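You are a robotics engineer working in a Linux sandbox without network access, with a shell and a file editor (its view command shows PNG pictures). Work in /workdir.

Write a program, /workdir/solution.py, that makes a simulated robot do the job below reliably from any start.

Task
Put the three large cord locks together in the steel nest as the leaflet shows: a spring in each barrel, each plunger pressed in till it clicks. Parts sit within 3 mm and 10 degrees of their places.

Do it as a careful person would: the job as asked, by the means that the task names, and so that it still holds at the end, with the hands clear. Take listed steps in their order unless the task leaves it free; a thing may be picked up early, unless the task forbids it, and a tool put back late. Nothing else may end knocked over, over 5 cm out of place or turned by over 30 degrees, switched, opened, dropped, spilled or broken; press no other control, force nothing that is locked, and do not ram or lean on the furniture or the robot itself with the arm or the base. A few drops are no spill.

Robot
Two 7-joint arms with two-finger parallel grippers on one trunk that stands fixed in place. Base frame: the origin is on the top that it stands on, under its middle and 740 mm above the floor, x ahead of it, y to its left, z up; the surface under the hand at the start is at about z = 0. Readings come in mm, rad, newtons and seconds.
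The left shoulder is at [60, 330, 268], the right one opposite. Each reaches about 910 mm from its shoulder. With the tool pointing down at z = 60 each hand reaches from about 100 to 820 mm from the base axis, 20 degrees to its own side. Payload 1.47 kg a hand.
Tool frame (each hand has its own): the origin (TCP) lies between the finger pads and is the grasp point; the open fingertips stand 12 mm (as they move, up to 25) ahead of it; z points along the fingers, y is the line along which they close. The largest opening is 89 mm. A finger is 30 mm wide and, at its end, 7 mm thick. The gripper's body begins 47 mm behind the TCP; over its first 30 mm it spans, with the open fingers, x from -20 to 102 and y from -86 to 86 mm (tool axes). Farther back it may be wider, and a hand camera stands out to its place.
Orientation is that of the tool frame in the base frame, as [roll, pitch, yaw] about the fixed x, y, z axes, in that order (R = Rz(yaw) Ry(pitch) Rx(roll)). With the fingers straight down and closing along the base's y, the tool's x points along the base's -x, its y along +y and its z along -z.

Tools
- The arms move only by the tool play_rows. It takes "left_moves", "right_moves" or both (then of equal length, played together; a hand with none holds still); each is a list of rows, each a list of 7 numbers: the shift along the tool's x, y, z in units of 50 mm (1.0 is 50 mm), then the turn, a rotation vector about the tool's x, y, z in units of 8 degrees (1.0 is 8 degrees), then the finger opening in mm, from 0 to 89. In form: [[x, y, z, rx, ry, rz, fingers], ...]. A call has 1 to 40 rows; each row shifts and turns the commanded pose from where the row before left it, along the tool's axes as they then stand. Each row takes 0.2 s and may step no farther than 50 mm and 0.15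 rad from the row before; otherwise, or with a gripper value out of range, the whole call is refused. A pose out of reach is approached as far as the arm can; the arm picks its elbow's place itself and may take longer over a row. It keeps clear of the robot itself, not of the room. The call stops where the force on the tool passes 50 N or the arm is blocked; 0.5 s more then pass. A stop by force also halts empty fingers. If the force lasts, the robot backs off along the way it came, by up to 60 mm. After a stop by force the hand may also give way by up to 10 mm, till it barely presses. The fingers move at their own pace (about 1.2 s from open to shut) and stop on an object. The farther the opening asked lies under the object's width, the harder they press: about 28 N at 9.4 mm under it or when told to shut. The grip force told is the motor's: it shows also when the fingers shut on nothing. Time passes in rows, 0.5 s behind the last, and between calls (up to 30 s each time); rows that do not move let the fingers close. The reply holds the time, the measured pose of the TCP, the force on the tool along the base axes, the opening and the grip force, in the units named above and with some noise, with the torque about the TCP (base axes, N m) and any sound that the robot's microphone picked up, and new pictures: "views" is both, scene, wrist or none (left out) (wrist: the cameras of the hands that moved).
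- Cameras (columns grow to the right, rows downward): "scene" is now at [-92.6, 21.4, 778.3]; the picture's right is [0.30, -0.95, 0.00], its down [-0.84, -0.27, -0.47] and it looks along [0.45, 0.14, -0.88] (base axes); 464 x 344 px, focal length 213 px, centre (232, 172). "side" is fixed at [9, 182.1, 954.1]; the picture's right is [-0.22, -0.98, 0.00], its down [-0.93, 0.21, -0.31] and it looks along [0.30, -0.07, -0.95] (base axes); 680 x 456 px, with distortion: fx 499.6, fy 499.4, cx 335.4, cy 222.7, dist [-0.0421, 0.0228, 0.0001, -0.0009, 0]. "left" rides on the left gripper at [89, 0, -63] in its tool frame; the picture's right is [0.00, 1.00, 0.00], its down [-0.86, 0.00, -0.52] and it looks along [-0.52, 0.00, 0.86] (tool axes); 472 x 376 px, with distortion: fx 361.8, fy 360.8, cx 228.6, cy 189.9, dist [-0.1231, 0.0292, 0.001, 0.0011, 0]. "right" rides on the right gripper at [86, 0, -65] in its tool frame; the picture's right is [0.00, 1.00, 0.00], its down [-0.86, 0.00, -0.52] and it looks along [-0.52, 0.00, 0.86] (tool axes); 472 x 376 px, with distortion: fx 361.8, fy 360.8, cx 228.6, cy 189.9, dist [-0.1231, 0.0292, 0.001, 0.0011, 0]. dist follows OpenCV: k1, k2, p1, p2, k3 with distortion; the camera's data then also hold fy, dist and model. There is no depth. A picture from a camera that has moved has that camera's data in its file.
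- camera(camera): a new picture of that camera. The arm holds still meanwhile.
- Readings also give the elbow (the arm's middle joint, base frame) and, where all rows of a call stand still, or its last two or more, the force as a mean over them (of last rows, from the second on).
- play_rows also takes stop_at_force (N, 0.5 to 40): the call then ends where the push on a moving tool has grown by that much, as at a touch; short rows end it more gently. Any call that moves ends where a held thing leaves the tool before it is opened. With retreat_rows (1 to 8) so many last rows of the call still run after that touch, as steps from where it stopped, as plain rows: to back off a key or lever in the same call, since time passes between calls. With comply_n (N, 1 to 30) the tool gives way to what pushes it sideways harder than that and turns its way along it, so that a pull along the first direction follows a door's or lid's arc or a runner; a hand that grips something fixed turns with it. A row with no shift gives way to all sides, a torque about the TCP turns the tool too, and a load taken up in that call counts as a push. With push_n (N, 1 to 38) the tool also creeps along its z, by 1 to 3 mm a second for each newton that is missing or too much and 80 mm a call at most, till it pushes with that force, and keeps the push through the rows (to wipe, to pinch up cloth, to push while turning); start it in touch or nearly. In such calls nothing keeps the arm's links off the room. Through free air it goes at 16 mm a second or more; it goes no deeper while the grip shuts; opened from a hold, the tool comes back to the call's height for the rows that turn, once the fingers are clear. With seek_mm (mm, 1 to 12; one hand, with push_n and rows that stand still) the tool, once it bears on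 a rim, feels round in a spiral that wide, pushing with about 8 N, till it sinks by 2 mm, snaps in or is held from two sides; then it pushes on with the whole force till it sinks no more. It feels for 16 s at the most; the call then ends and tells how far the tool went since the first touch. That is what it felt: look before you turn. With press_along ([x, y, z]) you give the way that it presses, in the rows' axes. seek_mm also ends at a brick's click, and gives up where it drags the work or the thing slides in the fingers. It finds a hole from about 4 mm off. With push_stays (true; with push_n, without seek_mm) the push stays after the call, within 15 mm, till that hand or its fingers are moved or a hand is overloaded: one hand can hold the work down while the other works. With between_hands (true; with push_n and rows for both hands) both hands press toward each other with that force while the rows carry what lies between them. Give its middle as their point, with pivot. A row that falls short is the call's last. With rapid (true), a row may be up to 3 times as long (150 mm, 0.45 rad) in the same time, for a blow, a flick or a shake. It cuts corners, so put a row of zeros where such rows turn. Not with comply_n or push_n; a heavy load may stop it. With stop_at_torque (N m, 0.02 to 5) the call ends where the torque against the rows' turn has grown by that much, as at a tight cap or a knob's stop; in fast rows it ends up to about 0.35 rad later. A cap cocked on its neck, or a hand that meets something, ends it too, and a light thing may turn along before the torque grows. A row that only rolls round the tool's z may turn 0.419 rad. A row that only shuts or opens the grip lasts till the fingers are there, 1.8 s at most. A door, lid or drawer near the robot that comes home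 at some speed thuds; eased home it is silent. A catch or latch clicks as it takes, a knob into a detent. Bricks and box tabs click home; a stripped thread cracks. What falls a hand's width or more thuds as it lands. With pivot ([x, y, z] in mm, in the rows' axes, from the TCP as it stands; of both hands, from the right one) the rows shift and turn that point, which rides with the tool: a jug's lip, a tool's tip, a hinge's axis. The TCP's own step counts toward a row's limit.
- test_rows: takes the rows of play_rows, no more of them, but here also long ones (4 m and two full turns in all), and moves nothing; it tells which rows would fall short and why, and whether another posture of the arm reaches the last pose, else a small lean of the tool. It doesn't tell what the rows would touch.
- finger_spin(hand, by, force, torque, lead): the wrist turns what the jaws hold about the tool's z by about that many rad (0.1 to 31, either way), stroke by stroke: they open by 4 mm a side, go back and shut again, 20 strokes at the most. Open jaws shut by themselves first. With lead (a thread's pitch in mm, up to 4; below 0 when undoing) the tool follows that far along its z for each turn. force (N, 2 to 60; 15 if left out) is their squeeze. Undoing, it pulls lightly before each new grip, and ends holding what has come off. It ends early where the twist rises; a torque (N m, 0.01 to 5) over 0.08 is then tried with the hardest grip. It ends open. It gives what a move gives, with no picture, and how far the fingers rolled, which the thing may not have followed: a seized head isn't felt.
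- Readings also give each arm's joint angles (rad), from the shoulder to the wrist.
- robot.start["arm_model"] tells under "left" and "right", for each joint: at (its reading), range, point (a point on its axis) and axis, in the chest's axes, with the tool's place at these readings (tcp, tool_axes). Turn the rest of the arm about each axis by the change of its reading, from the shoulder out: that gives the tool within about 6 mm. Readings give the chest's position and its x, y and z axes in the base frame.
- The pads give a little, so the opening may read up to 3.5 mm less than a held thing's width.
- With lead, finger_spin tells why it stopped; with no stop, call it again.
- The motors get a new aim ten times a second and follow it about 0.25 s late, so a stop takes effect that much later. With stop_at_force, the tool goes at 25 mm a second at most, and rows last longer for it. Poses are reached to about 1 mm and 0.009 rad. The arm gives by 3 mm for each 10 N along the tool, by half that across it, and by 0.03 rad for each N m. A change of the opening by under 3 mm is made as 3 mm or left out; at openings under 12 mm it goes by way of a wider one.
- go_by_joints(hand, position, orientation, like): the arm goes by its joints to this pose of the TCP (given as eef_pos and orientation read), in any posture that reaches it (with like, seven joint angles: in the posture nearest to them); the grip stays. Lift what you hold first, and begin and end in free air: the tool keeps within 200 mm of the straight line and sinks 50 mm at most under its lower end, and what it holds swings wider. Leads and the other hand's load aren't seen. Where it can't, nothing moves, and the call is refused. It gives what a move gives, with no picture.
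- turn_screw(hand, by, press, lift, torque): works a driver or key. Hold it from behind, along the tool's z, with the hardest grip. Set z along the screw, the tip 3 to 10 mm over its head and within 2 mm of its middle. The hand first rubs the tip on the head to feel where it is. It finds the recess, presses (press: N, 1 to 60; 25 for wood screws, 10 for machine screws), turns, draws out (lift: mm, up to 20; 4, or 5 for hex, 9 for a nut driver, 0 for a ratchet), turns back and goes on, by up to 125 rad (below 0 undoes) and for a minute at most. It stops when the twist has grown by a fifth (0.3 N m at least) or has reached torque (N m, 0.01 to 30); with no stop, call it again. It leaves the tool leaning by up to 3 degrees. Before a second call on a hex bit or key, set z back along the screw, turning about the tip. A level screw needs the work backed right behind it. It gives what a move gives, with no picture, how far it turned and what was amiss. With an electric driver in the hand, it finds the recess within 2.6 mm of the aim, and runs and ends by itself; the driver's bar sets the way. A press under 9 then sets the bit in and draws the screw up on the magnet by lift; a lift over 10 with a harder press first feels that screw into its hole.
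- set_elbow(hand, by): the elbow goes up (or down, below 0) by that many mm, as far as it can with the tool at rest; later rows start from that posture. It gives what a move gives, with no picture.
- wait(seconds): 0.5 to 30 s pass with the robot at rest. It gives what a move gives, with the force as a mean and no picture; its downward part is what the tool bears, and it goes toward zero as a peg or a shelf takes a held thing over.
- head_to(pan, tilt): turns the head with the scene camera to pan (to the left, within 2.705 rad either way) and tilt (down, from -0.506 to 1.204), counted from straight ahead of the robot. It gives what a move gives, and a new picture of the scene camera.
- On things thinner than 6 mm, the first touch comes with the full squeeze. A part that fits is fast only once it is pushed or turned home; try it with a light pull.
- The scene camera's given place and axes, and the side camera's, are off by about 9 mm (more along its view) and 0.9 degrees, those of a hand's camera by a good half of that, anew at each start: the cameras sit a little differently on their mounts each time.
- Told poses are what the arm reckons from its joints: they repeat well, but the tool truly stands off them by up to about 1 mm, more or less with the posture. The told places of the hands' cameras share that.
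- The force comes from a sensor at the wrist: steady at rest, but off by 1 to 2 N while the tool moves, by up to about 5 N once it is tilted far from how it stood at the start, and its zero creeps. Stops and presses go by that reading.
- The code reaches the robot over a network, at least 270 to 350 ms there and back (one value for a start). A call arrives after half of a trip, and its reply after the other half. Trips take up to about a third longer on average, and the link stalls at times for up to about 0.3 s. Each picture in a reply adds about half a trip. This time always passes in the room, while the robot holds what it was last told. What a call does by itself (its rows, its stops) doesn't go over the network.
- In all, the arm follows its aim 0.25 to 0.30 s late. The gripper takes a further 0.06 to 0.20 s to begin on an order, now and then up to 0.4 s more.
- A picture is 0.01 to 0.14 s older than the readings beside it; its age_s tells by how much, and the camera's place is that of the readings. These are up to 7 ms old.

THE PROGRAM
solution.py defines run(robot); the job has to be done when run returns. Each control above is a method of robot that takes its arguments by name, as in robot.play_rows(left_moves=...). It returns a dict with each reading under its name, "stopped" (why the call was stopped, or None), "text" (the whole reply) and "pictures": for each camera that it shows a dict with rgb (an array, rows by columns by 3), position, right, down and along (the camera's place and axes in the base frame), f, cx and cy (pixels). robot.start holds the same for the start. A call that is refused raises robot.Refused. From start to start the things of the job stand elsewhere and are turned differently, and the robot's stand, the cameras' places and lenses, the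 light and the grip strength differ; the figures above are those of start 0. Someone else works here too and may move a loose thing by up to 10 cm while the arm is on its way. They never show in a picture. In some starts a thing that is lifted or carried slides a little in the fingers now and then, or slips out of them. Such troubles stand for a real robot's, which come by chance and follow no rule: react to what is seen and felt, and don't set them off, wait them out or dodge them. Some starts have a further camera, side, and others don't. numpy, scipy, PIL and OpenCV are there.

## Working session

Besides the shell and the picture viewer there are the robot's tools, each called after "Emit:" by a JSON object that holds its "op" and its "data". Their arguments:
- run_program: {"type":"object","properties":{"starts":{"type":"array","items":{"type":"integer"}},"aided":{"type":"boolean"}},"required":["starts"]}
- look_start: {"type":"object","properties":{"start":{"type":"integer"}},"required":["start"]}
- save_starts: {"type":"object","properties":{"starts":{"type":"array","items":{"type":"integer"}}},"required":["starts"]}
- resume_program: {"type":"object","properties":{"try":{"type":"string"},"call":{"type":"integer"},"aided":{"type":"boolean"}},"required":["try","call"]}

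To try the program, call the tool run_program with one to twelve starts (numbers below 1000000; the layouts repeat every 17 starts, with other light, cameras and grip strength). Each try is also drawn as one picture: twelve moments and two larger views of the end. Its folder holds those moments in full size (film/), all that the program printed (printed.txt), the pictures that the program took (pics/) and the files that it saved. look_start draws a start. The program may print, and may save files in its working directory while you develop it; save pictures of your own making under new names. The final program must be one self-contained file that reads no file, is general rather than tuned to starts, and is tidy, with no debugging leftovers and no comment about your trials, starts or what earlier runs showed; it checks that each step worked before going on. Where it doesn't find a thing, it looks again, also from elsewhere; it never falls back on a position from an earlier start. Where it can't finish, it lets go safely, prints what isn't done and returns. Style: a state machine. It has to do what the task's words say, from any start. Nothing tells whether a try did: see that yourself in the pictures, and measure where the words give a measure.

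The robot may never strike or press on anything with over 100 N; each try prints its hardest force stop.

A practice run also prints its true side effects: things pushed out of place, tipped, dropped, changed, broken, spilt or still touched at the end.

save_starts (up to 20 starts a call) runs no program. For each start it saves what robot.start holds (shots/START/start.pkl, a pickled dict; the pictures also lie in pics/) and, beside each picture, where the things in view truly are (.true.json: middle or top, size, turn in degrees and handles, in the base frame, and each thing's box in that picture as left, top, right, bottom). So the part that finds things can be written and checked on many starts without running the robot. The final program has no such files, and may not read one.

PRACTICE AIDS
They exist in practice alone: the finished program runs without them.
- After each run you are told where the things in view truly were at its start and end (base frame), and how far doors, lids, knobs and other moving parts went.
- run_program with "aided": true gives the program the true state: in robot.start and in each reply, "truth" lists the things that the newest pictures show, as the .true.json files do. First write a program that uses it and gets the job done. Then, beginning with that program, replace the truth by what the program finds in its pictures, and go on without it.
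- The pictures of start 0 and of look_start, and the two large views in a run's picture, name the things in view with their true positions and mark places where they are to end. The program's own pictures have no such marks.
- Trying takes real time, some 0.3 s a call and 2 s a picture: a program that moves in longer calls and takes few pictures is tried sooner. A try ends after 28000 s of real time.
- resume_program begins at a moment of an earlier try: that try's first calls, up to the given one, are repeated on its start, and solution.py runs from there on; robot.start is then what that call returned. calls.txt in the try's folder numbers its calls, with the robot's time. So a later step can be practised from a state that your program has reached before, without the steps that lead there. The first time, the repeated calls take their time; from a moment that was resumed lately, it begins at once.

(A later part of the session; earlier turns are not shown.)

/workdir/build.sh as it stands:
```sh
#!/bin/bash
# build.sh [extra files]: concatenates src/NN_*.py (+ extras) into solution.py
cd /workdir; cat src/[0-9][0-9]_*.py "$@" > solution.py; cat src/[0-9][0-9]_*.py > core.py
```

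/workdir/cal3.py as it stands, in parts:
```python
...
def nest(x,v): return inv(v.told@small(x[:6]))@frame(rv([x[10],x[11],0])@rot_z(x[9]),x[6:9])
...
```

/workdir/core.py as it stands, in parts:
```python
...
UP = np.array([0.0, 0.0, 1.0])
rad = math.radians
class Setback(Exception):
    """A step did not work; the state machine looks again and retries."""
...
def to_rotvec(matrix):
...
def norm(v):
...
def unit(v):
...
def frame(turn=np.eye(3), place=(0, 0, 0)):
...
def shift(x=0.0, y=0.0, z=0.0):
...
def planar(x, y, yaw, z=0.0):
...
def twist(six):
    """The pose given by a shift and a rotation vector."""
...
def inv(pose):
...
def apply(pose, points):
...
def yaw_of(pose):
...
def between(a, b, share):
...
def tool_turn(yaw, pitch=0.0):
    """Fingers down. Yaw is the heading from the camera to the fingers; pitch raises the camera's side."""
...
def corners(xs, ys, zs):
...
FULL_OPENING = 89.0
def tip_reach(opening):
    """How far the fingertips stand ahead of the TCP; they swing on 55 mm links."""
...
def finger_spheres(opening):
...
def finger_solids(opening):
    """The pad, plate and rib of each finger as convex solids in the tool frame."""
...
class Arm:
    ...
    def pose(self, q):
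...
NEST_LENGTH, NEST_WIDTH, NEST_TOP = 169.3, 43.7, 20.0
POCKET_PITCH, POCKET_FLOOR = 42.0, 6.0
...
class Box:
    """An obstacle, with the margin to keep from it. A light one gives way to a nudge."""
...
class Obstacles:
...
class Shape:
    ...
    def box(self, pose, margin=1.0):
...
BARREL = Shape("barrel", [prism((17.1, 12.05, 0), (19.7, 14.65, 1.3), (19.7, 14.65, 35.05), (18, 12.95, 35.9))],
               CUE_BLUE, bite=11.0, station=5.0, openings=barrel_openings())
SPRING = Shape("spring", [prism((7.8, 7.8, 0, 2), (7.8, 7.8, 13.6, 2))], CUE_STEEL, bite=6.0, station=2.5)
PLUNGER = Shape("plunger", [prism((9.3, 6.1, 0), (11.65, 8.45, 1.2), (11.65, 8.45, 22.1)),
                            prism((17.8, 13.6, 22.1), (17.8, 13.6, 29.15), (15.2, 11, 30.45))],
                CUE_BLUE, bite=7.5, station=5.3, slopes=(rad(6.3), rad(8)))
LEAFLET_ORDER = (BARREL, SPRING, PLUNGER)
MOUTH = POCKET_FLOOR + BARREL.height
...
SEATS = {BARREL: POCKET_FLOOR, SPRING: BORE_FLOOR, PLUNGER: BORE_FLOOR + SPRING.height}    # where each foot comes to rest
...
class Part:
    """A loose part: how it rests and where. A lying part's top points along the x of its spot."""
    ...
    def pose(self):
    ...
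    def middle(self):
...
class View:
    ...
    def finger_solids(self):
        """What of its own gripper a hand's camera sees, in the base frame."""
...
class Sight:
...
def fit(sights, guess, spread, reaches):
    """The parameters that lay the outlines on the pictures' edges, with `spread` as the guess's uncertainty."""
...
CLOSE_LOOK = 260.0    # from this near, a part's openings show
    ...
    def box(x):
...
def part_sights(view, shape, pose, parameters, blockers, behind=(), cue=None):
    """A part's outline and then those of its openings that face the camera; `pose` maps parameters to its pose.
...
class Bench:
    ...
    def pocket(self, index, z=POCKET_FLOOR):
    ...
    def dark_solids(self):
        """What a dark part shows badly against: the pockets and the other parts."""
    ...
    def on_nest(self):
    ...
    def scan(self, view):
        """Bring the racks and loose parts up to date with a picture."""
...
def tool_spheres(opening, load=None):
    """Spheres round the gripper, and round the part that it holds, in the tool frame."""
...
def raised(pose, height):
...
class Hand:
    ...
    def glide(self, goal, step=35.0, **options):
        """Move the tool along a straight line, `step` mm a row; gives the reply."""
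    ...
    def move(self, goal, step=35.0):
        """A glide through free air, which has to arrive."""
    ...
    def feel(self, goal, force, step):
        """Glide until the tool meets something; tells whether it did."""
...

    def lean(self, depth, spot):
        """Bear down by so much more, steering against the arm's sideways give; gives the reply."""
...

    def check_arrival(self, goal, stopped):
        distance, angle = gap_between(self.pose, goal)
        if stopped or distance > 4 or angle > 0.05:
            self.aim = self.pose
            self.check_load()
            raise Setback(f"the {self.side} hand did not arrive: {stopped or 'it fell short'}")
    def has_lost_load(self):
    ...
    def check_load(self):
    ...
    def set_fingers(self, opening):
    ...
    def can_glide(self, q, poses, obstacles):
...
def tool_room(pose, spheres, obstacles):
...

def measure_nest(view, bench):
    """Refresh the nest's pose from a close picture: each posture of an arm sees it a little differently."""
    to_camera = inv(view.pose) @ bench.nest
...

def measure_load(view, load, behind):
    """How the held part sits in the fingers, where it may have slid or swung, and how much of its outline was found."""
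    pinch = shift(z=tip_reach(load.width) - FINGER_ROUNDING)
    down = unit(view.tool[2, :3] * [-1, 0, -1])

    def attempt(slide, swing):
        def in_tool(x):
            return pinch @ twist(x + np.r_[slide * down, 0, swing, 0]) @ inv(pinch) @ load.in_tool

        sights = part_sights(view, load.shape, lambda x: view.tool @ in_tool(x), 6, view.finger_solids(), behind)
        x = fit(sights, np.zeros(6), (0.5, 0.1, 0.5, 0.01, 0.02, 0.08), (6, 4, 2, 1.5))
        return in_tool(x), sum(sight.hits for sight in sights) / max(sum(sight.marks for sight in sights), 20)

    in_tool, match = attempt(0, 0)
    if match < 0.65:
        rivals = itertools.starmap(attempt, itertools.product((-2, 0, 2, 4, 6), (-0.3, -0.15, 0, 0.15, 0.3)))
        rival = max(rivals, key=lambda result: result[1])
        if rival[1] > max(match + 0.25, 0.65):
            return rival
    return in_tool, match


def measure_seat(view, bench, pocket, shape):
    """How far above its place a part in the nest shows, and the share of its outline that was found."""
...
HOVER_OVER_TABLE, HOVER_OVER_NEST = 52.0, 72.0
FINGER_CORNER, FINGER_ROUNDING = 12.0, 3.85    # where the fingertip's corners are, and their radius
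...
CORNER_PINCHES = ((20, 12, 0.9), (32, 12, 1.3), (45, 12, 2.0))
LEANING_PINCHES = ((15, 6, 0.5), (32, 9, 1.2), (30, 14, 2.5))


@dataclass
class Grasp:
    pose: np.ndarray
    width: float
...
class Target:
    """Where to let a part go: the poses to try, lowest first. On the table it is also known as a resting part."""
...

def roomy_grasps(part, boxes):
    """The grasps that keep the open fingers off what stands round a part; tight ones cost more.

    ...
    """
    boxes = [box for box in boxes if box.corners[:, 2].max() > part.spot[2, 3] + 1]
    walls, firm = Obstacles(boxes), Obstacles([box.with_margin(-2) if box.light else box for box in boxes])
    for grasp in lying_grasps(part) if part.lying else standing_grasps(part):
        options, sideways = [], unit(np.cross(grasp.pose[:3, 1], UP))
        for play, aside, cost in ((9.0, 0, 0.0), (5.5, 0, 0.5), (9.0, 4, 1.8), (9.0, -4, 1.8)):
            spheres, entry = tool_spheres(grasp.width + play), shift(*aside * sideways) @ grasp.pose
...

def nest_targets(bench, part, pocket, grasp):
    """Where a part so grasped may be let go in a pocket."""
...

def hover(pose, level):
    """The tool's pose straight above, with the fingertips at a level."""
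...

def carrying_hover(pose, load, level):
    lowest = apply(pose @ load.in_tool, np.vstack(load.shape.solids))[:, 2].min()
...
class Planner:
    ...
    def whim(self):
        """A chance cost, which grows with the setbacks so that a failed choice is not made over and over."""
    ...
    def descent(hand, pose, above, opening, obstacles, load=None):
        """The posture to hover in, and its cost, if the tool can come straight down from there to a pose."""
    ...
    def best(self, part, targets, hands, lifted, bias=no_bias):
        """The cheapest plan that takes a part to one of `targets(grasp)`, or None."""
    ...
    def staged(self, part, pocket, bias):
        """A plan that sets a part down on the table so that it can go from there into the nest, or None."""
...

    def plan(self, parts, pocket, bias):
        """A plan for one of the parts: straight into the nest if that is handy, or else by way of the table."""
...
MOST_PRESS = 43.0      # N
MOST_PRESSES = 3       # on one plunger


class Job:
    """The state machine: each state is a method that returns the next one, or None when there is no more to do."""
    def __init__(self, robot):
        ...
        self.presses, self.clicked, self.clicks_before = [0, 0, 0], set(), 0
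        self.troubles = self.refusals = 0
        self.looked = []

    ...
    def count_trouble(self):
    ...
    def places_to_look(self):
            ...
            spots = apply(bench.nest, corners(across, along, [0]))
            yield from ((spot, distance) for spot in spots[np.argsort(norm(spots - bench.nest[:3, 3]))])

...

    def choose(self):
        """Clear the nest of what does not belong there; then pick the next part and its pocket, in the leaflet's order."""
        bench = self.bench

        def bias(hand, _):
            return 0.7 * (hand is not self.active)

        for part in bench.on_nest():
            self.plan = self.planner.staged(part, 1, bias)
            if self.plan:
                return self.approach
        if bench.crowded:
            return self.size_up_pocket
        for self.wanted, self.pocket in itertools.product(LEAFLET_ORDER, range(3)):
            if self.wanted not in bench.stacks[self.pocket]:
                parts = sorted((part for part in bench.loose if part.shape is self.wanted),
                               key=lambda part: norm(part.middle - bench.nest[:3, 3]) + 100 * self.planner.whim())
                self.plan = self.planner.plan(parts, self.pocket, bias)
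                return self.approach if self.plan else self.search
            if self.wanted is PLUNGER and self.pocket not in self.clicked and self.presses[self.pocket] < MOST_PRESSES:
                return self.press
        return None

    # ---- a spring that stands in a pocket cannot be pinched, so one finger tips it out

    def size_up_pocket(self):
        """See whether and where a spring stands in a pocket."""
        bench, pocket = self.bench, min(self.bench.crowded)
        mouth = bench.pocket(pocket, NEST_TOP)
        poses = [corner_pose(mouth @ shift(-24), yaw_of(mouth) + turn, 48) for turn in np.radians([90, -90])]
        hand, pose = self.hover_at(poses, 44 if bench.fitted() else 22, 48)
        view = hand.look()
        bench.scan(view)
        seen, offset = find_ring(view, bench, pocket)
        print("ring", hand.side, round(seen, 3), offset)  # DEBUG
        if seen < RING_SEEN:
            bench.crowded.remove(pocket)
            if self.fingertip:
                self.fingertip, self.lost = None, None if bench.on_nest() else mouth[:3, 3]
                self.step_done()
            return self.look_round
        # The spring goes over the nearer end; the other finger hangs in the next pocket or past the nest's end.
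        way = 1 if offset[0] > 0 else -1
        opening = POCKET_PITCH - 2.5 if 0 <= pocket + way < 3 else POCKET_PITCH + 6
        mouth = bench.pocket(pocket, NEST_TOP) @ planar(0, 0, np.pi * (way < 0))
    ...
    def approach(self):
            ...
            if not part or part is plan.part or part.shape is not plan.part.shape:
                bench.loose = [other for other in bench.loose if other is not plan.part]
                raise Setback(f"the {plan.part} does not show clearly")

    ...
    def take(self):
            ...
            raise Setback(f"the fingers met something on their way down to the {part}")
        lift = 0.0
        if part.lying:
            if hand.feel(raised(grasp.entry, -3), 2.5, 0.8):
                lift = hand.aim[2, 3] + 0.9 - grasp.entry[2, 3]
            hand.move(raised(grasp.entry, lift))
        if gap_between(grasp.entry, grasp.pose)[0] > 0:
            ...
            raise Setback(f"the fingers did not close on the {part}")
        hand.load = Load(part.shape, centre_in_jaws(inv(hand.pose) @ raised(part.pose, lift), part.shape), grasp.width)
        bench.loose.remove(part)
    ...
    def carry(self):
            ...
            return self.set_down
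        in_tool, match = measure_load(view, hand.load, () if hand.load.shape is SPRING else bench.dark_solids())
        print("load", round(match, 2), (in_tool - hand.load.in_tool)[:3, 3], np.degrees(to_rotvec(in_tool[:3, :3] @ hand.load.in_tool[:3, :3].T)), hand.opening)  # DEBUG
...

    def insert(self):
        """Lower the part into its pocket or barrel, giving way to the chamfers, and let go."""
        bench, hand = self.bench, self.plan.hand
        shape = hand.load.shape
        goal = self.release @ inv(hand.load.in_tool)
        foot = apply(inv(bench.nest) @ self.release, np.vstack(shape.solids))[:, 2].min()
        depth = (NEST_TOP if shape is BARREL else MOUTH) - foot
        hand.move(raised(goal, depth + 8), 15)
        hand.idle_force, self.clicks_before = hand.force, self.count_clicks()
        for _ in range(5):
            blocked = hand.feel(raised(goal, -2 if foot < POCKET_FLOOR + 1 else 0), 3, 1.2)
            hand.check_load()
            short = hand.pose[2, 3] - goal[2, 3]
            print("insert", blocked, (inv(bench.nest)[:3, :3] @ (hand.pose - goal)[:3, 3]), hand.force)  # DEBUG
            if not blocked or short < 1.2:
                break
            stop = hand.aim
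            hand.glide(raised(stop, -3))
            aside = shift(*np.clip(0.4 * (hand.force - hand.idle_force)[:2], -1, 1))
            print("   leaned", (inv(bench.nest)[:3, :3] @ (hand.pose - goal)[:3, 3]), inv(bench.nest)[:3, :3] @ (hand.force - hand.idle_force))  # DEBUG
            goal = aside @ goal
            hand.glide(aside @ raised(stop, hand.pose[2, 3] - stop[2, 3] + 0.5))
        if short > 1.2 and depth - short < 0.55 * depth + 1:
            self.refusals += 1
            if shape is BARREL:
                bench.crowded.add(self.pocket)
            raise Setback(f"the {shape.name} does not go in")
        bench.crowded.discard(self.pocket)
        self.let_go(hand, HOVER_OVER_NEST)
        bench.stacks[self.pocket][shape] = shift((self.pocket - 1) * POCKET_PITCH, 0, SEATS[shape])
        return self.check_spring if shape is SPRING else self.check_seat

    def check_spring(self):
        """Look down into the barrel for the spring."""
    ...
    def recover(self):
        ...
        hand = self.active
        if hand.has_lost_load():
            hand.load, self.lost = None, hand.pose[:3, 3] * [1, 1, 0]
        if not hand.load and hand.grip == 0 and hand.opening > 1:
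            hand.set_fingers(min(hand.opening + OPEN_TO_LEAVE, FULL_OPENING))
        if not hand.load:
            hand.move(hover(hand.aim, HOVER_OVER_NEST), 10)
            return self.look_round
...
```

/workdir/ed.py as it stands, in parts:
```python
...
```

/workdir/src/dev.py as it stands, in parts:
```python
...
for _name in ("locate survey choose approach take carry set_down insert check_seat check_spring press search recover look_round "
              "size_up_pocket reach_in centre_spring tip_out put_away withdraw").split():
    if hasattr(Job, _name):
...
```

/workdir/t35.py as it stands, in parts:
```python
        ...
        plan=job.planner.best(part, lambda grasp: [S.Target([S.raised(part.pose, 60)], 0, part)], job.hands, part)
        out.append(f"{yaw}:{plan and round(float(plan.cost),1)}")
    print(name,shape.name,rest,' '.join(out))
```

```bash
cd /workdir && cp -r src bak/src_ctx9a && cat > p3.py <<'E'
from ed import *
# --- hand
sub('60','''    def lean(self, depth, spot):''','''    def ease_down(self, goal, beyond):
        """Lower the load to a pose or `beyond` it, following a chamfer that it meets; gives how far short it ends."""
        short = math.inf
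        for _ in range(5):
            blocked = self.feel(raised(goal, -beyond), 3, 1.2)
            self.check_load()
            before, short = short, self.pose[2, 3] - goal[2, 3]
            print("insert", blocked, (self.pose - goal)[:3, 3], self.force)  # DEBUG
            if not blocked or not 1.2 < short < before - 0.3:
                break
            stop = self.aim
            self.glide(raised(stop, -3))
            aside = shift(*np.clip(0.4 * (self.force - self.idle_force)[:2], -1, 1))
            print("   leaned", (self.pose - goal)[:3, 3], self.force - self.idle_force)  # DEBUG
            goal = aside @ goal
            self.glide(aside @ raised(stop, self.pose[2, 3] - stop[2, 3] + 0.5))
        return short

    def lean(self, depth, spot):''')
sub('60','''        if stopped or distance > 4 or angle > 0.05:
            self.aim''','''        if stopped or distance > 4 or angle > 0.05:
            self.call("wait", seconds=0.5)
            self.aim''')
# --- load measurement
cut('65','def measure_load','def measure_seat','''def measure_load(view, load, behind):
    """How the held part sits in the fingers, where it may have slid or swung, and how much of its outline was found."""
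    pinch = shift(z=tip_reach(load.width) - FINGER_ROUNDING)
    down = unit(view.tool[2, :3] * [-1, 0, -1])

    def attempt(slide, swing):
        def in_tool(x):
            return pinch @ twist(x + np.r_[slide * down, 0, swing, 0]) @ inv(pinch) @ load.in_tool

        sights = part_sights(view, load.shape, lambda x: view.tool @ in_tool(x), 6, view.finger_solids(), behind)
        x = fit(sights, np.zeros(6), (0.5, 0.1, 0.5, 0.004, 0.015, 0.008), (6, 4, 2, 1.5))
        return in_tool(x), sum(sight.hits for sight in sights) / max(sum(sight.marks for sight in sights), 20)

    in_tool, match = attempt(0, 0)
    if match < 0.5:
        rivals = itertools.starmap(attempt, itertools.product((-2, 0, 2, 4, 6), (-0.3, -0.15, 0, 0.15, 0.3)))
        rival = max(rivals, key=lambda result: result[1])
        if rival[1] > 0.75:
            return rival
    return in_tool, match


''')
# --- planner
cut('70','def hover(pose','def carrying_hover','''def fingertip_level(pose, opening):
    return apply(pose, corners((-15, 15), [0], [tip_reach(opening)]))[:, 2].min()


def hover(pose, level):
    """The tool's pose straight above, with the fingertips at a level."""
    return raised(pose, max(level - fingertip_level(pose, 15), 15))


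''')
sub('70','''def roomy_grasps(part, boxes):''','''def rising_beside(part, boxes):
    return [box for box in boxes if box.corners[:, 2].max() > part.spot[2, 3] + 1]


def roomy_grasps(part, boxes):''')
sub('70','''    boxes = [box for box in boxes if box.corners[:, 2].max() > part.spot[2, 3] + 1]
''','''    boxes = rising_beside(part, boxes)
''')
sub('70','''def nest_targets(''','''def sweeps(part, boxes):
    """Ways for the fingers to push a part along what hems it in: the cost, the opening and poses along the stroke."""
    boxes = rising_beside(part, boxes)
    walls, nearest = Obstacles(boxes), min(boxes, key=lambda box: Obstacles([box]).room(part.middle[None], 0))
    for heading in yaw_of(nearest.pose) + np.radians([0, 90, 180, 270]):
        line = planar(*part.middle[:2], heading, part.spot[2, 3] + 1.8)
        room = walls.room(apply(line, corners(np.linspace(0, SWEEP + 10, 8), [0], [2]))[:, None], 0)
        if room.min() < min(room[0], 10) - 1:
            continue
        for (turn, opening, finger, front, half, cost), flip in itertools.product(SWEEP_STYLES, (0, 180)):
            tool = frame(tool_turn(rad(turn + flip))) @ shift(0, -finger, -tip_reach(opening))
            for aside in range(-half, half + 1):
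                poses = [line @ shift(x - front, aside) @ tool for x in np.linspace(-part.shape.height / 2 - 6, SWEEP, 6)]
                gap = min(tool_room(pose, tool_spheres(opening), walls) for pose in poses)
                if gap >= 0:
                    yield cost + abs(aside) / half + max(1.5 - gap, 0) - 0.05 * min(room[-1], 20), opening, poses


def nest_targets(''')
sub('70','''LEANING_PINCHES = ((15, 6, 0.5), (32, 9, 1.2), (30, 14, 2.5))
''','''LEANING_PINCHES = ((15, 6, 0.5), (32, 9, 1.2), (30, 14, 2.5))
# Ways to push a part: the tool's heading from the stroke in degrees, the opening, where along the tool's y the pushing
# face lies, how far ahead of the tool's axis it is, its half width, and the cost.
SWEEP_STYLES = ((90, 0, 0, 7, 14, 0), (0, 0, 0, 15, 6, 1), (0, 28, 17.5, 15, 3, 1.5), (0, 28, -17.5, 15, 3, 1.5))
SWEEP = 26.0
''')
sub('70','''    def plan(self, parts, pocket, bias):''','''    def sweep(self, part):
        """The hand, its posture over the start, the opening and the poses of a stroke that frees a part, or None."""
        boxes = self.bench.boxes(without=part)
        worlds = {hand: hand.obstacles(boxes, hand.other.rest_posture) for hand in self.hands}
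        for _, opening, poses in sorted(sweeps(part, boxes), key=lambda sweep: sweep[0] + self.whim()):
            for hand, obstacles in worlds.items():
                q, _ = self.descent(hand, poses[0], hover(poses[0], HOVER_OVER_NEST), opening, obstacles)
                if q is not None and hand.can_glide(q, [poses[0], poses[-1]], obstacles):
                    return hand, q, opening, poses
        return None

    def plan(self, parts, pocket, bias):''')
# --- job
sub('80','''MOST_PRESSES = 3       # on one plunger
''','''MOST_PRESSES = 3       # on one plunger
# Where to try, along and across the nest, when a part lands on a rim.
PROBES = ((0, 0), (0, 1.8), (0, -1.8), (1.8, 0), (-1.8, 0), (0, 3.4), (0, -3.4))
''')
sub('80','''            yield from ((spot, distance) for spot in spots[np.argsort(norm(spots - bench.nest[:3, 3]))])''',
'''            yield from ((spot, distance) for spot in spots[np.argsort(norm(spots - bench.nest[:3, 3]))] if spot[0] > 60)''')
cut('80','    def choose(self):','    # ---- a spring that stands','''    def choose(self):
        """Find the next step in the leaflet's order."""
        for self.wanted, self.pocket in itertools.product(LEAFLET_ORDER, range(3)):
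            if self.wanted not in self.bench.stacks[self.pocket]:
                return self.clear_nest if self.wanted is BARREL else self.pick
            if self.wanted is PLUNGER and self.pocket not in self.clicked and self.presses[self.pocket] < MOST_PRESSES:
                return self.press
        return None

    def change_of_hands(self, hand, _):
        return 0.7 * (hand is not self.active)

    def clear_nest(self):
        """Before a barrel goes in, move to the table what lies on the nest or stands in a pocket."""
        for part in self.bench.on_nest():
            self.plan = self.planner.staged(part, self.pocket, self.change_of_hands)
            if self.plan:
                return self.approach
        return self.size_up_pocket if self.bench.crowded else self.pick

    def pick(self):
        """Choose which of the wanted parts to take, and how."""
        bench = self.bench
        parts = sorted((part for part in bench.loose if part.shape is self.wanted),
                       key=lambda part: norm(part.middle - bench.nest[:3, 3]) + 100 * self.planner.whim())
        self.plan = self.planner.plan(parts, self.pocket, self.change_of_hands)
        return self.approach if self.plan else self.sweep

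    def sweep(self):
        """Push a wanted part that the fingers cannot get round to a freer place."""
        bench = self.bench
        for part in bench.loose:
            stroke = part.shape is self.wanted and part.seen_from < CLOSE_LOOK and self.planner.sweep(part)
            if stroke:
                hand, q, opening, poses = stroke
                self.bring(hand, q)
                hand.set_fingers(opening)
                bench.loose.remove(part)
                self.lost, self.looked = part.middle, []
                self.count_trouble()
                if not hand.feel(poses[0], 4, 3):
                    hand.feel(poses[-1], 6, 2)
                    hand.move(between(hand.aim, poses[0], 0.05))
                hand.move(hover(hand.aim, HOVER_OVER_NEST), 10)
                return self.look_round
        return self.search

''')
sub('80','''            bench.crowded.remove(pocket)
            if self.fingertip:
                self.fingertip, self.lost = None, None if bench.on_nest() else mouth[:3, 3]
                self.step_done()
            return self.look_round
''','''            bench.crowded.remove(pocket)
            if self.fingertip:
                self.fingertip = None
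                self.step_done()
                if not bench.on_nest():
                    bench.scan(self.look_at(mouth[:3, 3], 220, (0, 20), opening=FULL_OPENING))
            return self.choose
''')
sub('80','''                bench.loose = [other for other in bench.loose if other is not plan.part]
''','''                bench.loose, self.lost = [other for other in bench.loose if other is not plan.part], plan.part.middle
''')
sub('80','''        lift = 0.0
        if part.lying:
            if hand.feel(raised(grasp.entry, -3), 2.5, 0.8):
                lift = hand.aim[2, 3] + 0.9 - grasp.entry[2, 3]
''','''        lift, resting = 0.0, part.pose
        if part.lying:
            if hand.feel(raised(grasp.entry, -3), 2.5, 0.8):
                lift = hand.aim[2, 3] + 0.9 - grasp.entry[2, 3]
                resting = raised(part.pose, fingertip_level(hand.pose, hand.opening) - part.spot[2, 3])
''')
sub('80','inv(hand.pose) @ raised(part.pose, lift)','inv(hand.pose) @ resting')
cut('80','''        in_tool, match = measure_load(''','''        measure_nest(view, bench)
        print("nest"''','''        if hand.load.shape is not SPRING:
            in_tool, match = measure_load(view, hand.load, bench.dark_solids())
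            print("load", round(match, 2), (in_tool - hand.load.in_tool)[:3, 3], np.degrees(to_rotvec(in_tool[:3, :3] @ hand.load.in_tool[:3, :3].T)), hand.opening)  # DEBUG
            hand.load.in_tool = in_tool
''')
cut('80','    def insert(self):','    def check_spring','''    def insert(self):
        """Lower the part into its pocket or barrel; where it lands on the rim, try beside that."""
        bench, hand = self.bench, self.plan.hand
        shape = hand.load.shape
        goal = self.release @ inv(hand.load.in_tool)
        foot = apply(inv(bench.nest) @ self.release, np.vstack(shape.solids))[:, 2].min()
        depth = (NEST_TOP if shape is BARREL else MOUTH) - foot
        hand.move(raised(goal, depth + 8), 15)
        hand.idle_force = hand.force
        for probe in PROBES:
            aim = shift(*bench.nest[:3, :2] @ probe) @ goal
            if any(probe):
                hand.move(raised(hand.aim, max(goal[2, 3] + depth - hand.aim[2, 3], 0) + 3), 4)
                hand.move(frame(aim[:3, :3], [*aim[:2, 3], hand.aim[2, 3]]))
            if hand.ease_down(aim, 2 if foot < POCKET_FLOOR + 1 else 0) < max(0.45 * depth - 1, 1.2):
                return self.leave_in_place
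        self.refusals += 1
        if shape is BARREL:
            bench.crowded.add(self.pocket)
        raise Setback(f"the {shape.name} does not go in")

    def leave_in_place(self):
        """Let go of the part in the nest."""
        bench, hand = self.bench, self.plan.hand
        shape = hand.load.shape
        bench.crowded.discard(self.pocket)
        bench.stacks[self.pocket][shape] = shift((self.pocket - 1) * POCKET_PITCH, 0, SEATS[shape])
        self.let_go(hand, HOVER_OVER_NEST)
        return self.check_spring if shape is SPRING else self.check_seat

''')
sub('80','''        self.refusals = 0
        hand.move(carrying''','''        self.refusals, self.clicks_before = 0, self.count_clicks()
        hand.move(carrying''')
sub('80','''        if hand.has_lost_load():
            hand.load, self.lost = None, hand.pose[:3, 3] * [1, 1, 0]
''','''        if hand.has_lost_load():
            place = apply(hand.pose @ hand.load.in_tool, UP * hand.load.shape.height / 2) * [1, 1, 0]
            if not self.plan.target.resting and norm(place - self.bench.pocket(self.pocket, 0)[:3, 3]) < 6:
                return self.leave_in_place
            hand.load, self.lost = None, place
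''')
sub('src/dev.py','"size_up_pocket reach_in','"leave_in_place sweep size_up_pocket reach_in')
E
python3 p3.py && ./build.sh && python3 - <<'E'
import re
s=open('t35.py').read()
s=s.replace('''        out.append(f"{yaw}:{plan and round(float(plan.cost),1)}")''','''        if not plan:
            t=time.time(); sw=job.planner.sweep(part)
            out.append(f"{yaw}:{sw and (sw[0].side[0],sw[2],S.apply(S.inv(wall),sw[3][0][:3,3]).round().tolist())} {time.time()-t:.1f}s")''')
s+='''
if name=='leaflet':
  for shape,rest in ((S.SPRING,'flat'),(S.PLUNGER,'flat'),(S.SPRING,'upright')):
    for u,v,yaw in ((21,0,0),(21,0,90),(15,0,90),(27,3,70),(-21,-5,45),(42,15,0),(42,-15,10),(62,0,90),(21,12,0)):
        part=S.Part(shape,rest,b.nest@S.planar(u,v,np.radians(yaw),20)); b.loose=[part]
        plan=job.planner.best(part, lambda grasp: [S.Target([S.raised(part.pose, 60)], 0, part)], job.hands, part)
        sw=None if plan else job.planner.sweep(part)
        print(shape.name,rest,u,v,yaw,plan and round(plan.cost,1),sw and (sw[0].side[0],sw[2],S.apply(S.inv(b.nest),sw[3][0][:3,3]).round().tolist(),S.apply(S.inv(b.nest),sw[3][-1][:3,3]).round().tolist()))
'''
open('t35.py','w').write(s)
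E
for i in 0 1 2 3 4; do python3 t35.py $i > v/o$i.txt 2>&1 & done; wait; cat v/o[0-4].txt | grep -v "^plunger (flat)"
```

```text
leaflet plunger flat 
leaflet plunger edge 
leaflet spring flat 30:('l', 0, [20.0, -17.0, 26.0]) 0.4s 150:('l', 0, [20.0, -17.0, 26.0]) 0.4s
leaflet spring upright 
leaflet barrel flat 
spring flat 21 0 0 2.3 None
spring flat 21 0 90 1.4 None
spring flat 15 0 90 1.4 None
spring flat 27 3 70 None ('l', 28, [42.0, -25.0, 47.0], [42.0, 14.0, 47.0])
spring flat -21 -5 45 None ('l', 28, [-0.0, -33.0, 47.0], [-0.0, 6.0, 47.0])
spring flat 42 15 0 2.2 None
spring flat 42 -15 10 3.1 None
spring flat 62 0 90 1.4 None
spring flat 21 12 0 4.9 None
plunger flat 21 0 0 0.4 None
plunger flat 21 0 90 1.4 None
plunger flat 15 0 90 1.4 None
plunger flat 27 3 70 1.6 None
plunger flat -21 -5 45 None ('l', 28, [-0.0, -41.0, 47.0], [-0.0, 6.0, 47.0])
plunger flat 42 15 0 1.7 None
plunger flat 42 -15 10 1.6 None
plunger flat 62 0 90 1.4 None
plunger flat 21 12 0 4.9 None
spring upright 21 0 0 2.3 None
spring upright 21 0 90 2.1 None
spring upright 15 0 90 2.1 None
spring upright 27 3 70 None ('l', 28, [42.0, -25.0, 47.0], [42.0, 14.0, 47.0])
spring upright -21 -5 45 None ('l', 28, [-0.0, -33.0, 47.0], [-0.0, 6.0, 47.0])
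spring upright 42 15 0 1.3 None
spring upright 42 -15 10 1.9 None
spring upright 62 0 90 0.6 None
spring upright 21 12 0 3.7 None
nest front plunger flat 210:('l', 0, [-28.0, -18.0, 26.0]) 0.3s
nest front plunger edge 30:('l', 0, [-28.0, -19.0, 26.0]) 0.3s 210:('l', 0, [-28.0, -19.0, 26.0]) 0.4s
nest front spring flat 15:('l', 0, [-20.0, -19.0, 26.0]) 0.4s 30:('l', 0, [-20.0, -19.0, 26.0]) 0.4s 45:('l', 0, [-20.0, -19.0, 26.0]) 0.4s 135:('l', 0, [-20.0, -19.0, 26.0]) 0.4s 150:('l', 0, [-20.0, -19.0, 26.0]) 0.4s 165:('l', 0, [-20.0, -19.0, 26.0]) 0.4s
nest front spring upright 
nest front barrel flat 
nest back plunger flat 330:('l', 0, [-28.0, -18.0, 26.0]) 0.3s
nest back plunger edge 150:('l', 0, [-28.0, -19.0, 26.0]) 0.3s 330:('l', 0, [28.0, -19.0, 26.0]) 0.4s
nest back spring flat 15:('l', 0, [20.0, -19.0, 26.0]) 0.4s 30:('l', 0, [-20.0, -19.0, 26.0]) 0.4s 45:('l', 0, [-20.0, -19.0, 26.0]) 0.4s 135:('l', 0, [-20.0, -19.0, 26.0]) 0.4s 150:('l', 0, [-20.0, -19.0, 26.0]) 0.4s 165:('l', 0, [20.0, -19.0, 26.0]) 0.4s
nest back spring upright 
nest back barrel flat 
rack front plunger flat 
rack front plunger edge 
rack front spring flat 30:('l', 0, [-20.0, -19.0, 26.0]) 0.4s 45:('l', 0, [-20.0, -19.0, 26.0]) 0.4s 135:('l', 0, [-20.0, -19.0, 26.0]) 0.4s 150:('l', 0, [-20.0, -19.0, 26.0]) 0.4s
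rack front spring upright 
rack front barrel flat 
rack back plunger flat 
rack back plunger edge 
rack back spring flat 30:('l', 0, [20.0, -19.0, 26.0]) 0.4s 45:('l', 0, [20.0, -19.0, 26.0]) 0.4s 135:('l', 0, [20.0, -19.0, 26.0]) 0.4s 150:('l', 0, [20.0, -19.0, 26.0]) 0.4s
rack back spring upright 
rack back barrel flat 
```

```bash
cd /workdir && cat > p4.py <<'E'
from ed import *
sub('70','''        options, sideways = [], unit(np.cross(grasp.pose[:3, 1], UP))
''','''        if tool_room(grasp.pose, finger_spheres(round(grasp.width, 1)), firm) < -0.3:
            continue
        options, sideways = [], unit(np.cross(grasp.pose[:3, 1], UP))
''')
sub('70','keep the open fingers off','keep the fingers, open and shut, off')
E
python3 p4.py && ./build.sh; for i in 0 1; do python3 t35.py $i > v/o$i.txt 2>&1 & done; cat t4all.sh; sed -i 's/roomy_grasps(\(.*\), *[a-z.]*racks)/roomy_grasps(\1)/' t4.py; bash t4all.sh 2>&1 | cut -c1-200 | tail -40; wait; cat v/o[0-1].txt | grep -v "^plunger (flat)"
```

```text
(python3 t4.py 0 1 2 3 4 5 6 7 8 > /tmp/a.txt 2>&1 & python3 t4.py 9 10 11 12 13 14 15 16 > /tmp/b.txt 2>&1; wait); cat /tmp/a.txt /tmp/b.txt | awk '/rest/{print substr($0,1,3), $NF; next} {c=0; for(i=1;i<=NF;i++) if($i=="cost") c=$(i+1); if(c>2.4||/NONE|STAGED|rror/) print}'
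   plunger (flat) at (326, -156) right cost 3.9 grasp 0.0 w 18 tilt 55  0.1s
4 l 7
   plunger (flat) at (201, -160) left cost 4.8 grasp 2.1 w 30 tilt 20 STAGED plunger (flat) at (168, -175) 2.5 4.5s
   plunger (flat) at (191, -271) right cost 6.8 grasp 2.5 w 30 tilt 32 STAGED plunger (flat) at (168, -205) 2.6 2.4s
5 l 8
   barrel (upright) at (194, 271) left cost 2.5 grasp 1.2 w 15 tilt 32  0.3s
   plunger (flat) at (300, 125) left cost 2.7 grasp 1.4 w 12 tilt 0 STAGED plunger (flat) at (348, 125) 0.9 2.1s
   plunger (flat) at (194, 83) left cost 1.5 grasp 0.0 w 18 tilt 0 STAGED plunger (flat) at (348, 125) 0.9 2.1s
6 l 9
   plunger (flat) at (468, -98) left cost 3.1 grasp 0.8 w 18 tilt 40  0.1s
   plunger (flat) at (355, -23) right cost 3.1 grasp 0.8 w 18 tilt 40  0.2s
7 l 8
   plunger (flat) at (449, 187) right cost 1.0 grasp 0.0 w 18 tilt 0 STAGED plunger (flat) at (448, 125) 0.7 2.2s
   plunger (flat) at (245, 163) left cost 2.7 grasp 0.8 w 18 tilt 40  0.3s
8 l 9
   plunger (flat) at (327, -238) right cost 1.7 grasp 0.0 w 18 tilt 0 STAGED plunger (flat) at (313, -217) 1.0 2.6s
9 l 8
   plunger (flat) at (442, -129) left cost 3.5 grasp 1.3 w 18 tilt 40  0.4s
   plunger (flat) at (471, -81) left cost 2.6 grasp 0.8 w 18 tilt 40  0.4s
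10  9
   barrel (upright) at (108, 26) right cost 3.1 grasp 2.5 w 20 tilt 15  0.3s
   spring (upright) at (443, -218) right cost 2.9 grasp 2.5 w 8 tilt 0  0.2s
   plunger (flat) at (282, -94) left cost 3.0 grasp 1.4 w 12 tilt 0 STAGED plunger (flat) at (313, -217) 1.0 4.6s
11  9
   plunger (flat) at (178, -20) left cost 2.9 grasp 0.3 w 18 tilt 47  0.3s
12  8
   spring (upright) at (449, -154) right cost 4.9 grasp 4.5 w 8 tilt 0  4.3s
   plunger (flat) at (457, 206) right cost 1.2 grasp 0.0 w 18 tilt 0 STAGED plunger (flat) at (268, 155) 1.0 2.4s
   plunger (flat) at (323, 67) right cost 3.1 grasp 1.8 w 30 tilt 0 STAGED plunger (flat) at (268, 125) 1.0 2.4s
13  7
   plunger (flat) at (435, 45) left cost 2.5 grasp 0.8 w 18 tilt 40  0.1s
14  8
   plunger (flat) at (346, -67) right cost 1.5 grasp 0.0 w 18 tilt 0 STAGED plunger (flat) at (441, -90) 0.6 2.3s
15  9
   barrel (edge) at (249, -1) left cost 1.5 grasp 0.0 w 15 tilt 0 STAGED barrel (edge) at (271, -175) 1.2 3.4s
   plunger (flat) at (593, -228) right cost 1.7 grasp 0.0 w 18 tilt 0 STAGED plunger (flat) at (441, -90) 0.7 2.1s
   plunger (flat) at (340, -222) right cost 4.2 grasp 0.8 w 18 tilt 40  0.1s
16  9
   plunger (flat) at (230, -498) right cost 3.1 grasp 0.3 w 18 tilt 47 STAGED plunger (flat) at (218, -225) 1.6 3.3s
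   plunger (flat) at (367, -325) left cost 4.5 grasp 0.9 w 18 tilt 20 STAGED plunger (flat) at (218, -225) 2.6 2.7s
leaflet plunger flat 
leaflet plunger edge 
leaflet spring flat 30:('l', 0, [20.0, -17.0, 26.0]) 0.3s 150:('l', 0, [20.0, -17.0, 26.0]) 0.3s
leaflet spring upright 
leaflet barrel flat 
spring flat 21 0 0 None ('l', 28, [41.0, -28.0, 47.0], [41.0, 11.0, 47.0])
spring flat 21 0 90 None ('l', 28, [41.0, -28.0, 47.0], [41.0, 11.0, 47.0])
spring flat 15 0 90 None ('l', 28, [-1.0, -28.0, 47.0], [-1.0, 11.0, 47.0])
spring flat 27 3 70 None ('l', 28, [42.0, -25.0, 47.0], [42.0, 14.0, 47.0])
spring flat -21 -5 45 None ('l', 28, [-0.0, -33.0, 47.0], [-0.0, 6.0, 47.0])
spring flat 42 15 0 2.2 None
spring flat 42 -15 10 3.1 None
spring flat 62 0 90 1.8 None
spring flat 21 12 0 4.9 None
plunger flat 21 0 0 0.4 None
plunger flat 21 0 90 1.4 None
plunger flat 15 0 90 1.4 None
plunger flat 27 3 70 1.7 None
plunger flat -21 -5 45 None ('l', 28, [-0.0, -41.0, 47.0], [-0.0, 6.0, 47.0])
plunger flat 42 15 0 1.7 None
plunger flat 42 -15 10 1.6 None
plunger flat 62 0 90 1.4 None
plunger flat 21 12 0 4.9 None
spring upright 21 0 0 None ('l', 28, [41.0, -28.0, 47.0], [41.0, 11.0, 47.0])
spring upright 21 0 90 None ('l', 28, [41.0, -28.0, 47.0], [41.0, 11.0, 47.0])
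spring upright 15 0 90 None ('l', 28, [-1.0, -28.0, 47.0], [-1.0, 11.0, 47.0])
spring upright 27 3 70 None ('l', 28, [42.0, -25.0, 47.0], [42.0, 14.0, 47.0])
spring upright -21 -5 45 None ('l', 28, [-0.0, -33.0, 47.0], [-0.0, 6.0, 47.0])
spring upright 42 15 0 1.3 None
spring upright 42 -15 10 1.9 None
spring upright 62 0 90 0.6 None
spring upright 21 12 0 3.7 None
nest front plunger flat 210:('l', 0, [-28.0, -18.0, 26.0]) 0.3s
nest front plunger edge 30:('l', 0, [-28.0, -19.0, 26.0]) 0.3s 210:('l', 0, [-28.0, -19.0, 26.0]) 0.3s
nest front spring flat 15:('l', 0, [-20.0, -19.0, 26.0]) 0.3s 30:('l', 0, [-20.0, -19.0, 26.0]) 0.3s 45:('l', 0, [-20.0, -19.0, 26.0]) 0.3s 135:('l', 0, [-20.0, -19.0, 26.0]) 0.3s 150:('l', 0, [-20.0, -19.0, 26.0]) 0.3s 165:('l', 0, [-20.0, -19.0, 26.0]) 0.3s
nest front spring upright 
nest front barrel flat 
```

```bash
cd /workdir && cat src/h1.py | head -30; cat >> src/dev.py <<'E'


Box.light = True
E
cat > src/h7.py <<'E'
RESUME = ("033_start0", 209)
def HOOK(job):
    job.clicks_before = job.count_clicks()
    inner = job.step_done
    def done():
        inner()
        if job.pocket in job.clicked: raise SystemError("stop")
    job.step_done = done
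    return "insert"
E
./build.sh src/dev.py src/h7.py; grep -n "== carry\|== take" runs/033_start7/trace.txt | head -12
```

```text
RESUME = ("010_start0", 184)


def HOOK(job):
    bench, hand = job.bench, job.hands[1]
    top = bench.pocket(0, 54.4)[:3, 3]
    obstacles = hand.obstacles(bench.boxes())
    hand.set_fingers(24)
    turn = tool_turn(rad(195), rad(88))
    spots = [(100, y) for y in (-34, -28, -22, 22, 28, 34, 45)] + [(s, 0) for s in (70, 74, 126, 131)]
    poses = [frame(turn, top + s * turn[:, 2] * [1, 1, 0] + y * turn[:, 1] + UP * 70) for s, y in spots]
    q, cost = hand.posture_for([poses[0], raised(poses[0], -30)], obstacles)
    print(q)
    hand.travel(q, bench.boxes())
    for s, pose in zip(spots, poses):
        hand.move(pose)
        hit = hand.feel(raised(pose, -35), 3, 3)
        print(s, hit, apply(inv(hand.pose), top))
        hand.move(pose)
5:== take call 23 t=48
7:== carry call 27 t=57
17:== take call 41 t=80
19:== carry call 45 t=89
29:== take call 59 t=113
31:== carry call 63 t=122
39:== take call 74 t=142
41:== carry call 78 t=152
49:== take call 91 t=174
51:== carry call 95 t=183
59:== take call 108 t=206
61:== carry call 112 t=215
```

Emit:
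{"op": "resume_program", "data": {"try": "033_start0", "call": 209, "aided": true}}

```text
start 0: the program ran to its end; ended at 393 s after 0 calls; force stops 0; side effects: big plunger is still touched; picture: runs/034_start0/film.png
truly, at the start (base frame, mm): large lock barrel middle [296.0, 327.0, 18.0], turned 49.0 degrees; large lock spring middle [434.0, 88.0, 7.0], turned 46.0 degrees; large lock barrel middle [451.0, 184.0, 18.0], turned -175.0 degrees; large lock spring middle [247.0, -108.0, 7.0], turned 153.0 degrees; large lock barrel middle [299.0, 83.0, 18.0], turned 155.0 degrees; large lock plunger middle [232.0, 188.0, 6.0], turned 7.0 degrees; large lock plunger middle [442.0, 247.0, 6.0], turned -54.0 degrees; large lock plunger middle [220.0, -154.0, 6.0], turned 104.0 degrees; leaflet middle [609.0, 96.0, 133.0], turned -85.0 degrees; barrel rack middle [368.0, 315.0, 9.0], turned -90.0 degrees; plunger rack middle [368.0, -65.0, 9.0], turned -90.0 degrees
truly, at the end (base frame, mm): large lock barrel middle [358.0, 83.0, 24.0], turned 90.0 degrees; large lock spring middle [359.0, 167.0, 17.0], turned -36.0 degrees; large lock barrel middle [358.0, 125.0, 24.0], turned 90.0 degrees; large lock spring middle [358.0, 83.0, 17.0], turned 53.0 degrees; large lock barrel middle [358.0, 167.0, 24.0], turned -90.0 degrees; large lock spring middle [357.0, 125.0, 17.0], turned 17.0 degrees; large lock plunger middle [358.0, 167.0, 40.0], turned 90.0 degrees; large lock plunger middle [359.0, 125.0, 86.0], turned 90.0 degrees; large lock plunger middle [490.0, -74.0, 6.0], turned 80.0 degrees; barrel rack middle [368.0, 315.0, 9.0], turned -90.0 degrees; plunger rack middle [368.0, -65.0, 9.0], turned -90.0 degrees; leaflet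 middle [609.0, 96.0, 133.0], turned -85.0 degrees
[209] CRASH Traceback (most recent call last):
  File "solution.py", line 2472, in run
    job.run()
    ~~~~~~~^^
  File "solution.py", line 1793, in run
    state = self.enter(state)
  File "solution.py", line 1802, in enter
    return state()
  File "solution.py", line 2426, in state
    _Saver(buffer).dump(self)
    ~~~~~~~~~~~~~~~~~~~^^^^^^
AttributeError: Can't get local object 'HOOK.<locals>.done'
```

```bash
cd /workdir && cat > src/h7.py <<'E'
RESUME = ("033_start0", 209)
def HOOK(job):
    job.clicks_before = job.count_clicks()
    Job.choose = lambda self: None
    Job.withdraw = lambda self: None
    return "insert"
E
./build.sh src/dev.py src/h7.py
```

```text
(no output)
```

Emit:
{"op": "resume_program", "data": {"try": "033_start0", "call": 209, "aided": true}}

```text
start 0: the program ran to its end; ended at 420 s after 18 calls; force stops 0; side effects: none; picture: runs/035_start0/film.png
truly, at the start (base frame, mm): large lock barrel middle [296.0, 327.0, 18.0], turned 49.0 degrees; large lock spring middle [434.0, 88.0, 7.0], turned 46.0 degrees; large lock barrel middle [451.0, 184.0, 18.0], turned -175.0 degrees; large lock spring middle [247.0, -108.0, 7.0], turned 153.0 degrees; large lock barrel middle [299.0, 83.0, 18.0], turned 155.0 degrees; large lock plunger middle [232.0, 188.0, 6.0], turned 7.0 degrees; large lock plunger middle [442.0, 247.0, 6.0], turned -54.0 degrees; large lock plunger middle [220.0, -154.0, 6.0], turned 104.0 degrees; leaflet middle [609.0, 96.0, 133.0], turned -85.0 degrees; barrel rack middle [368.0, 315.0, 9.0], turned -90.0 degrees; plunger rack middle [368.0, -65.0, 9.0], turned -90.0 degrees
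truly, at the end (base frame, mm): large lock barrel middle [358.0, 83.0, 24.0], turned 90.0 degrees; large lock spring middle [359.0, 167.0, 17.0], turned -36.0 degrees; large lock barrel middle [358.0, 125.0, 24.0], turned 90.0 degrees; large lock spring middle [358.0, 83.0, 17.0], turned 53.0 degrees; large lock barrel middle [358.0, 167.0, 24.0], turned -90.0 degrees; large lock spring middle [358.0, 125.0, 17.0], turned 17.0 degrees; large lock plunger middle [358.0, 167.0, 40.0], turned 90.0 degrees; large lock plunger middle [358.0, 125.0, 41.0], turned 90.0 degrees; large lock plunger middle [490.0, -74.0, 6.0], turned 80.0 degrees; plunger rack middle [368.0, -65.0, 9.0], turned -90.0 degrees; barrel rack middle [368.0, 315.0, 9.0], turned -90.0 degrees; leaflet middle [609.0, 96.0, 133.0], turned -85.0 degrees
[209] == insert call 209 t=392
[211] insert True [ 0.17  1.08 14.09] [-0.3  0.   0.4]
[212]    leaned [ 1.37  0.68 13.59] [0.6 0.1 4.3]
[214] insert True [ 0.53  0.64 13.89] [-0.1  0.6  1.5]
[217] insert True [ 0.67  0.47 14.19] [-0.1  0.1  0.8]
[218]    leaned [ 0.57  0.67 13.99] [ 0.1 -0.5  4.9]
[220] insert True [ 0.53 -0.03 14.49] [-0.2 -0.2  1.3]
[223] insert False [ 0.47 -0.22  0.09] [-0.3  0.2 -0.1]
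[223] == leave_in_place call 223 t=415
[226] == check_seat call 226 t=420
[227] seat 1.5 0.95
[227] == put_away call 227 t=420
[227] Not done: cord lock 2 has not clicked.
[227] Not done: cord lock 3 has no plunger.
```

```bash
cd /workdir && cat > src/h7.py <<'E'
RESUME = ("033_start7", 112)
def HOOK(job):
    bench, hand = job.bench, job.plan.hand
    job.carry()
    goal = job.release @ inv(hand.load.in_tool)
    spot = shift(*bench.nest[:3, 0] * -21) @ goal
    hand.move(raised(spot, 25)); hand.move(raised(spot, 2))
    job.let_go(hand, 80)
    job.lost = spot[:3, 3] * [1, 1, 0]
    pick = Job.pick
    Job.pick = lambda self: pick(self) if self.wanted is SPRING else None
    Job.withdraw = lambda self: None
    return "look_round"
E
./build.sh src/dev.py src/h7.py
```

```text
(no output)
```

Emit:
{"op": "resume_program", "data": {"try": "033_start7", "call": 112, "aided": true}}

```text
start 7: the program ran to its end; ended at 353 s after 77 calls; force stops 0; side effects: none; picture: runs/036_start7/film.png
truly, at the start (base frame, mm): large lock barrel middle [470.0, 303.0, 18.0], turned 24.0 degrees; large lock barrel middle [320.0, 236.0, 18.0], turned 10.0 degrees; large lock spring middle [447.0, -59.0, 7.0], turned -125.0 degrees; large lock barrel middle [221.0, 221.0, 18.0], turned -55.0 degrees; large lock spring middle [429.0, -84.0, 7.0], turned -33.0 degrees; large lock plunger middle [449.0, 187.0, 6.0], turned 66.0 degrees; large lock plunger middle [245.0, 163.0, 6.0], turned -48.0 degrees; large lock plunger middle [465.0, -180.0, 6.0], turned -154.0 degrees; barrel rack middle [368.0, 315.0, 9.0], turned -90.0 degrees; plunger rack middle [368.0, -65.0, 9.0], turned -90.0 degrees; leaflet middle [627.0, 178.0, 133.0], turned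 -90.0 degrees
truly, at the end (base frame, mm): large lock barrel middle [358.0, 83.0, 24.0], turned -90.0 degrees; large lock barrel middle [358.0, 125.0, 24.0], turned -90.0 degrees; large lock barrel middle [358.0, 167.0, 24.0], turned -90.0 degrees; large lock plunger middle [449.0, 187.0, 6.0], turned 66.0 degrees; large lock plunger middle [245.0, 163.0, 6.0], turned -48.0 degrees; large lock plunger middle [465.0, -180.0, 6.0], turned -154.0 degrees; barrel rack middle [368.0, 315.0, 9.0], turned -90.0 degrees; leaflet middle [627.0, 178.0, 133.0], turned -90.0 degrees; plunger rack middle [368.0, -65.0, 9.0], turned -90.0 degrees
[112] == carry call 112 t=215
[114] nest [-0.08  0.02 -0.2 ]
[119] == look_round call 119 t=226
[122] == approach call 122 t=230 right spring (upright) at (369, 114) cost 2.5/2.0 tilt 0 pocket 2
[128] Setback in approach: the spring (upright) at (369, 114) does not show clearly
[128] == recover call 128 t=242
[129] == look_round call 129 t=245
[131] == sweep call 131 t=246
[131] == search call 131 t=246
[133] == sweep call 133 t=250
[133] == search call 133 t=250
[135] == sweep call 135 t=253
[135] == search call 135 t=253
[137] == sweep call 137 t=256
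[137] == search call 137 t=256
[139] == sweep call 139 t=259
[139] == search call 139 t=259
[142] == sweep call 142 t=266
[142] == search call 142 t=266
[147] == sweep call 147 t=275
[147] == search call 147 t=275
[150] == sweep call 150 t=282
[150] == search call 150 t=282
[153] == sweep call 153 t=288
[153] == search call 153 t=288
[156] == sweep call 156 t=297
[156] == search call 156 t=297
[158] == sweep call 158 t=300
[158] == search call 158 t=300
[160] == sweep call 160 t=303
[160] == search call 160 t=303
[162] == sweep call 162 t=306
[162] == search call 162 t=306
[164] == sweep call 164 t=309
[164] == search call 164 t=309
[166] == sweep call 166 t=313
[166] == search call 166 t=313
[168] == sweep call 168 t=316
[168] == search call 168 t=316
[170] == sweep call 170 t=318
[170] == search call 170 t=318
[172] == sweep call 172 t=322
[172] == search call 172 t=322
[174] == sweep call 174 t=325
[174] == search call 174 t=325
[177] == sweep call 177 t=330
[177] == search call 177 t=330
[179] == sweep call 179 t=333
[179] == search call 179 t=333
[182] == sweep call 182 t=338
[182] == search call 182 t=338
[184] == sweep call 184 t=345
[184] == search call 184 t=345
[187] == sweep call 187 t=349
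[187] == search call 187 t=349
[189] == sweep call 189 t=352
[189] == search call 189 t=352
[189] No spring that can be taken was found.
[189] == put_away call 189 t=352
[189] Not done: cord lock 1 has no plunger.
[189] Not done: cord lock 2 has no plunger.
[189] Not done: cord lock 3 has no spring, no plunger.
```

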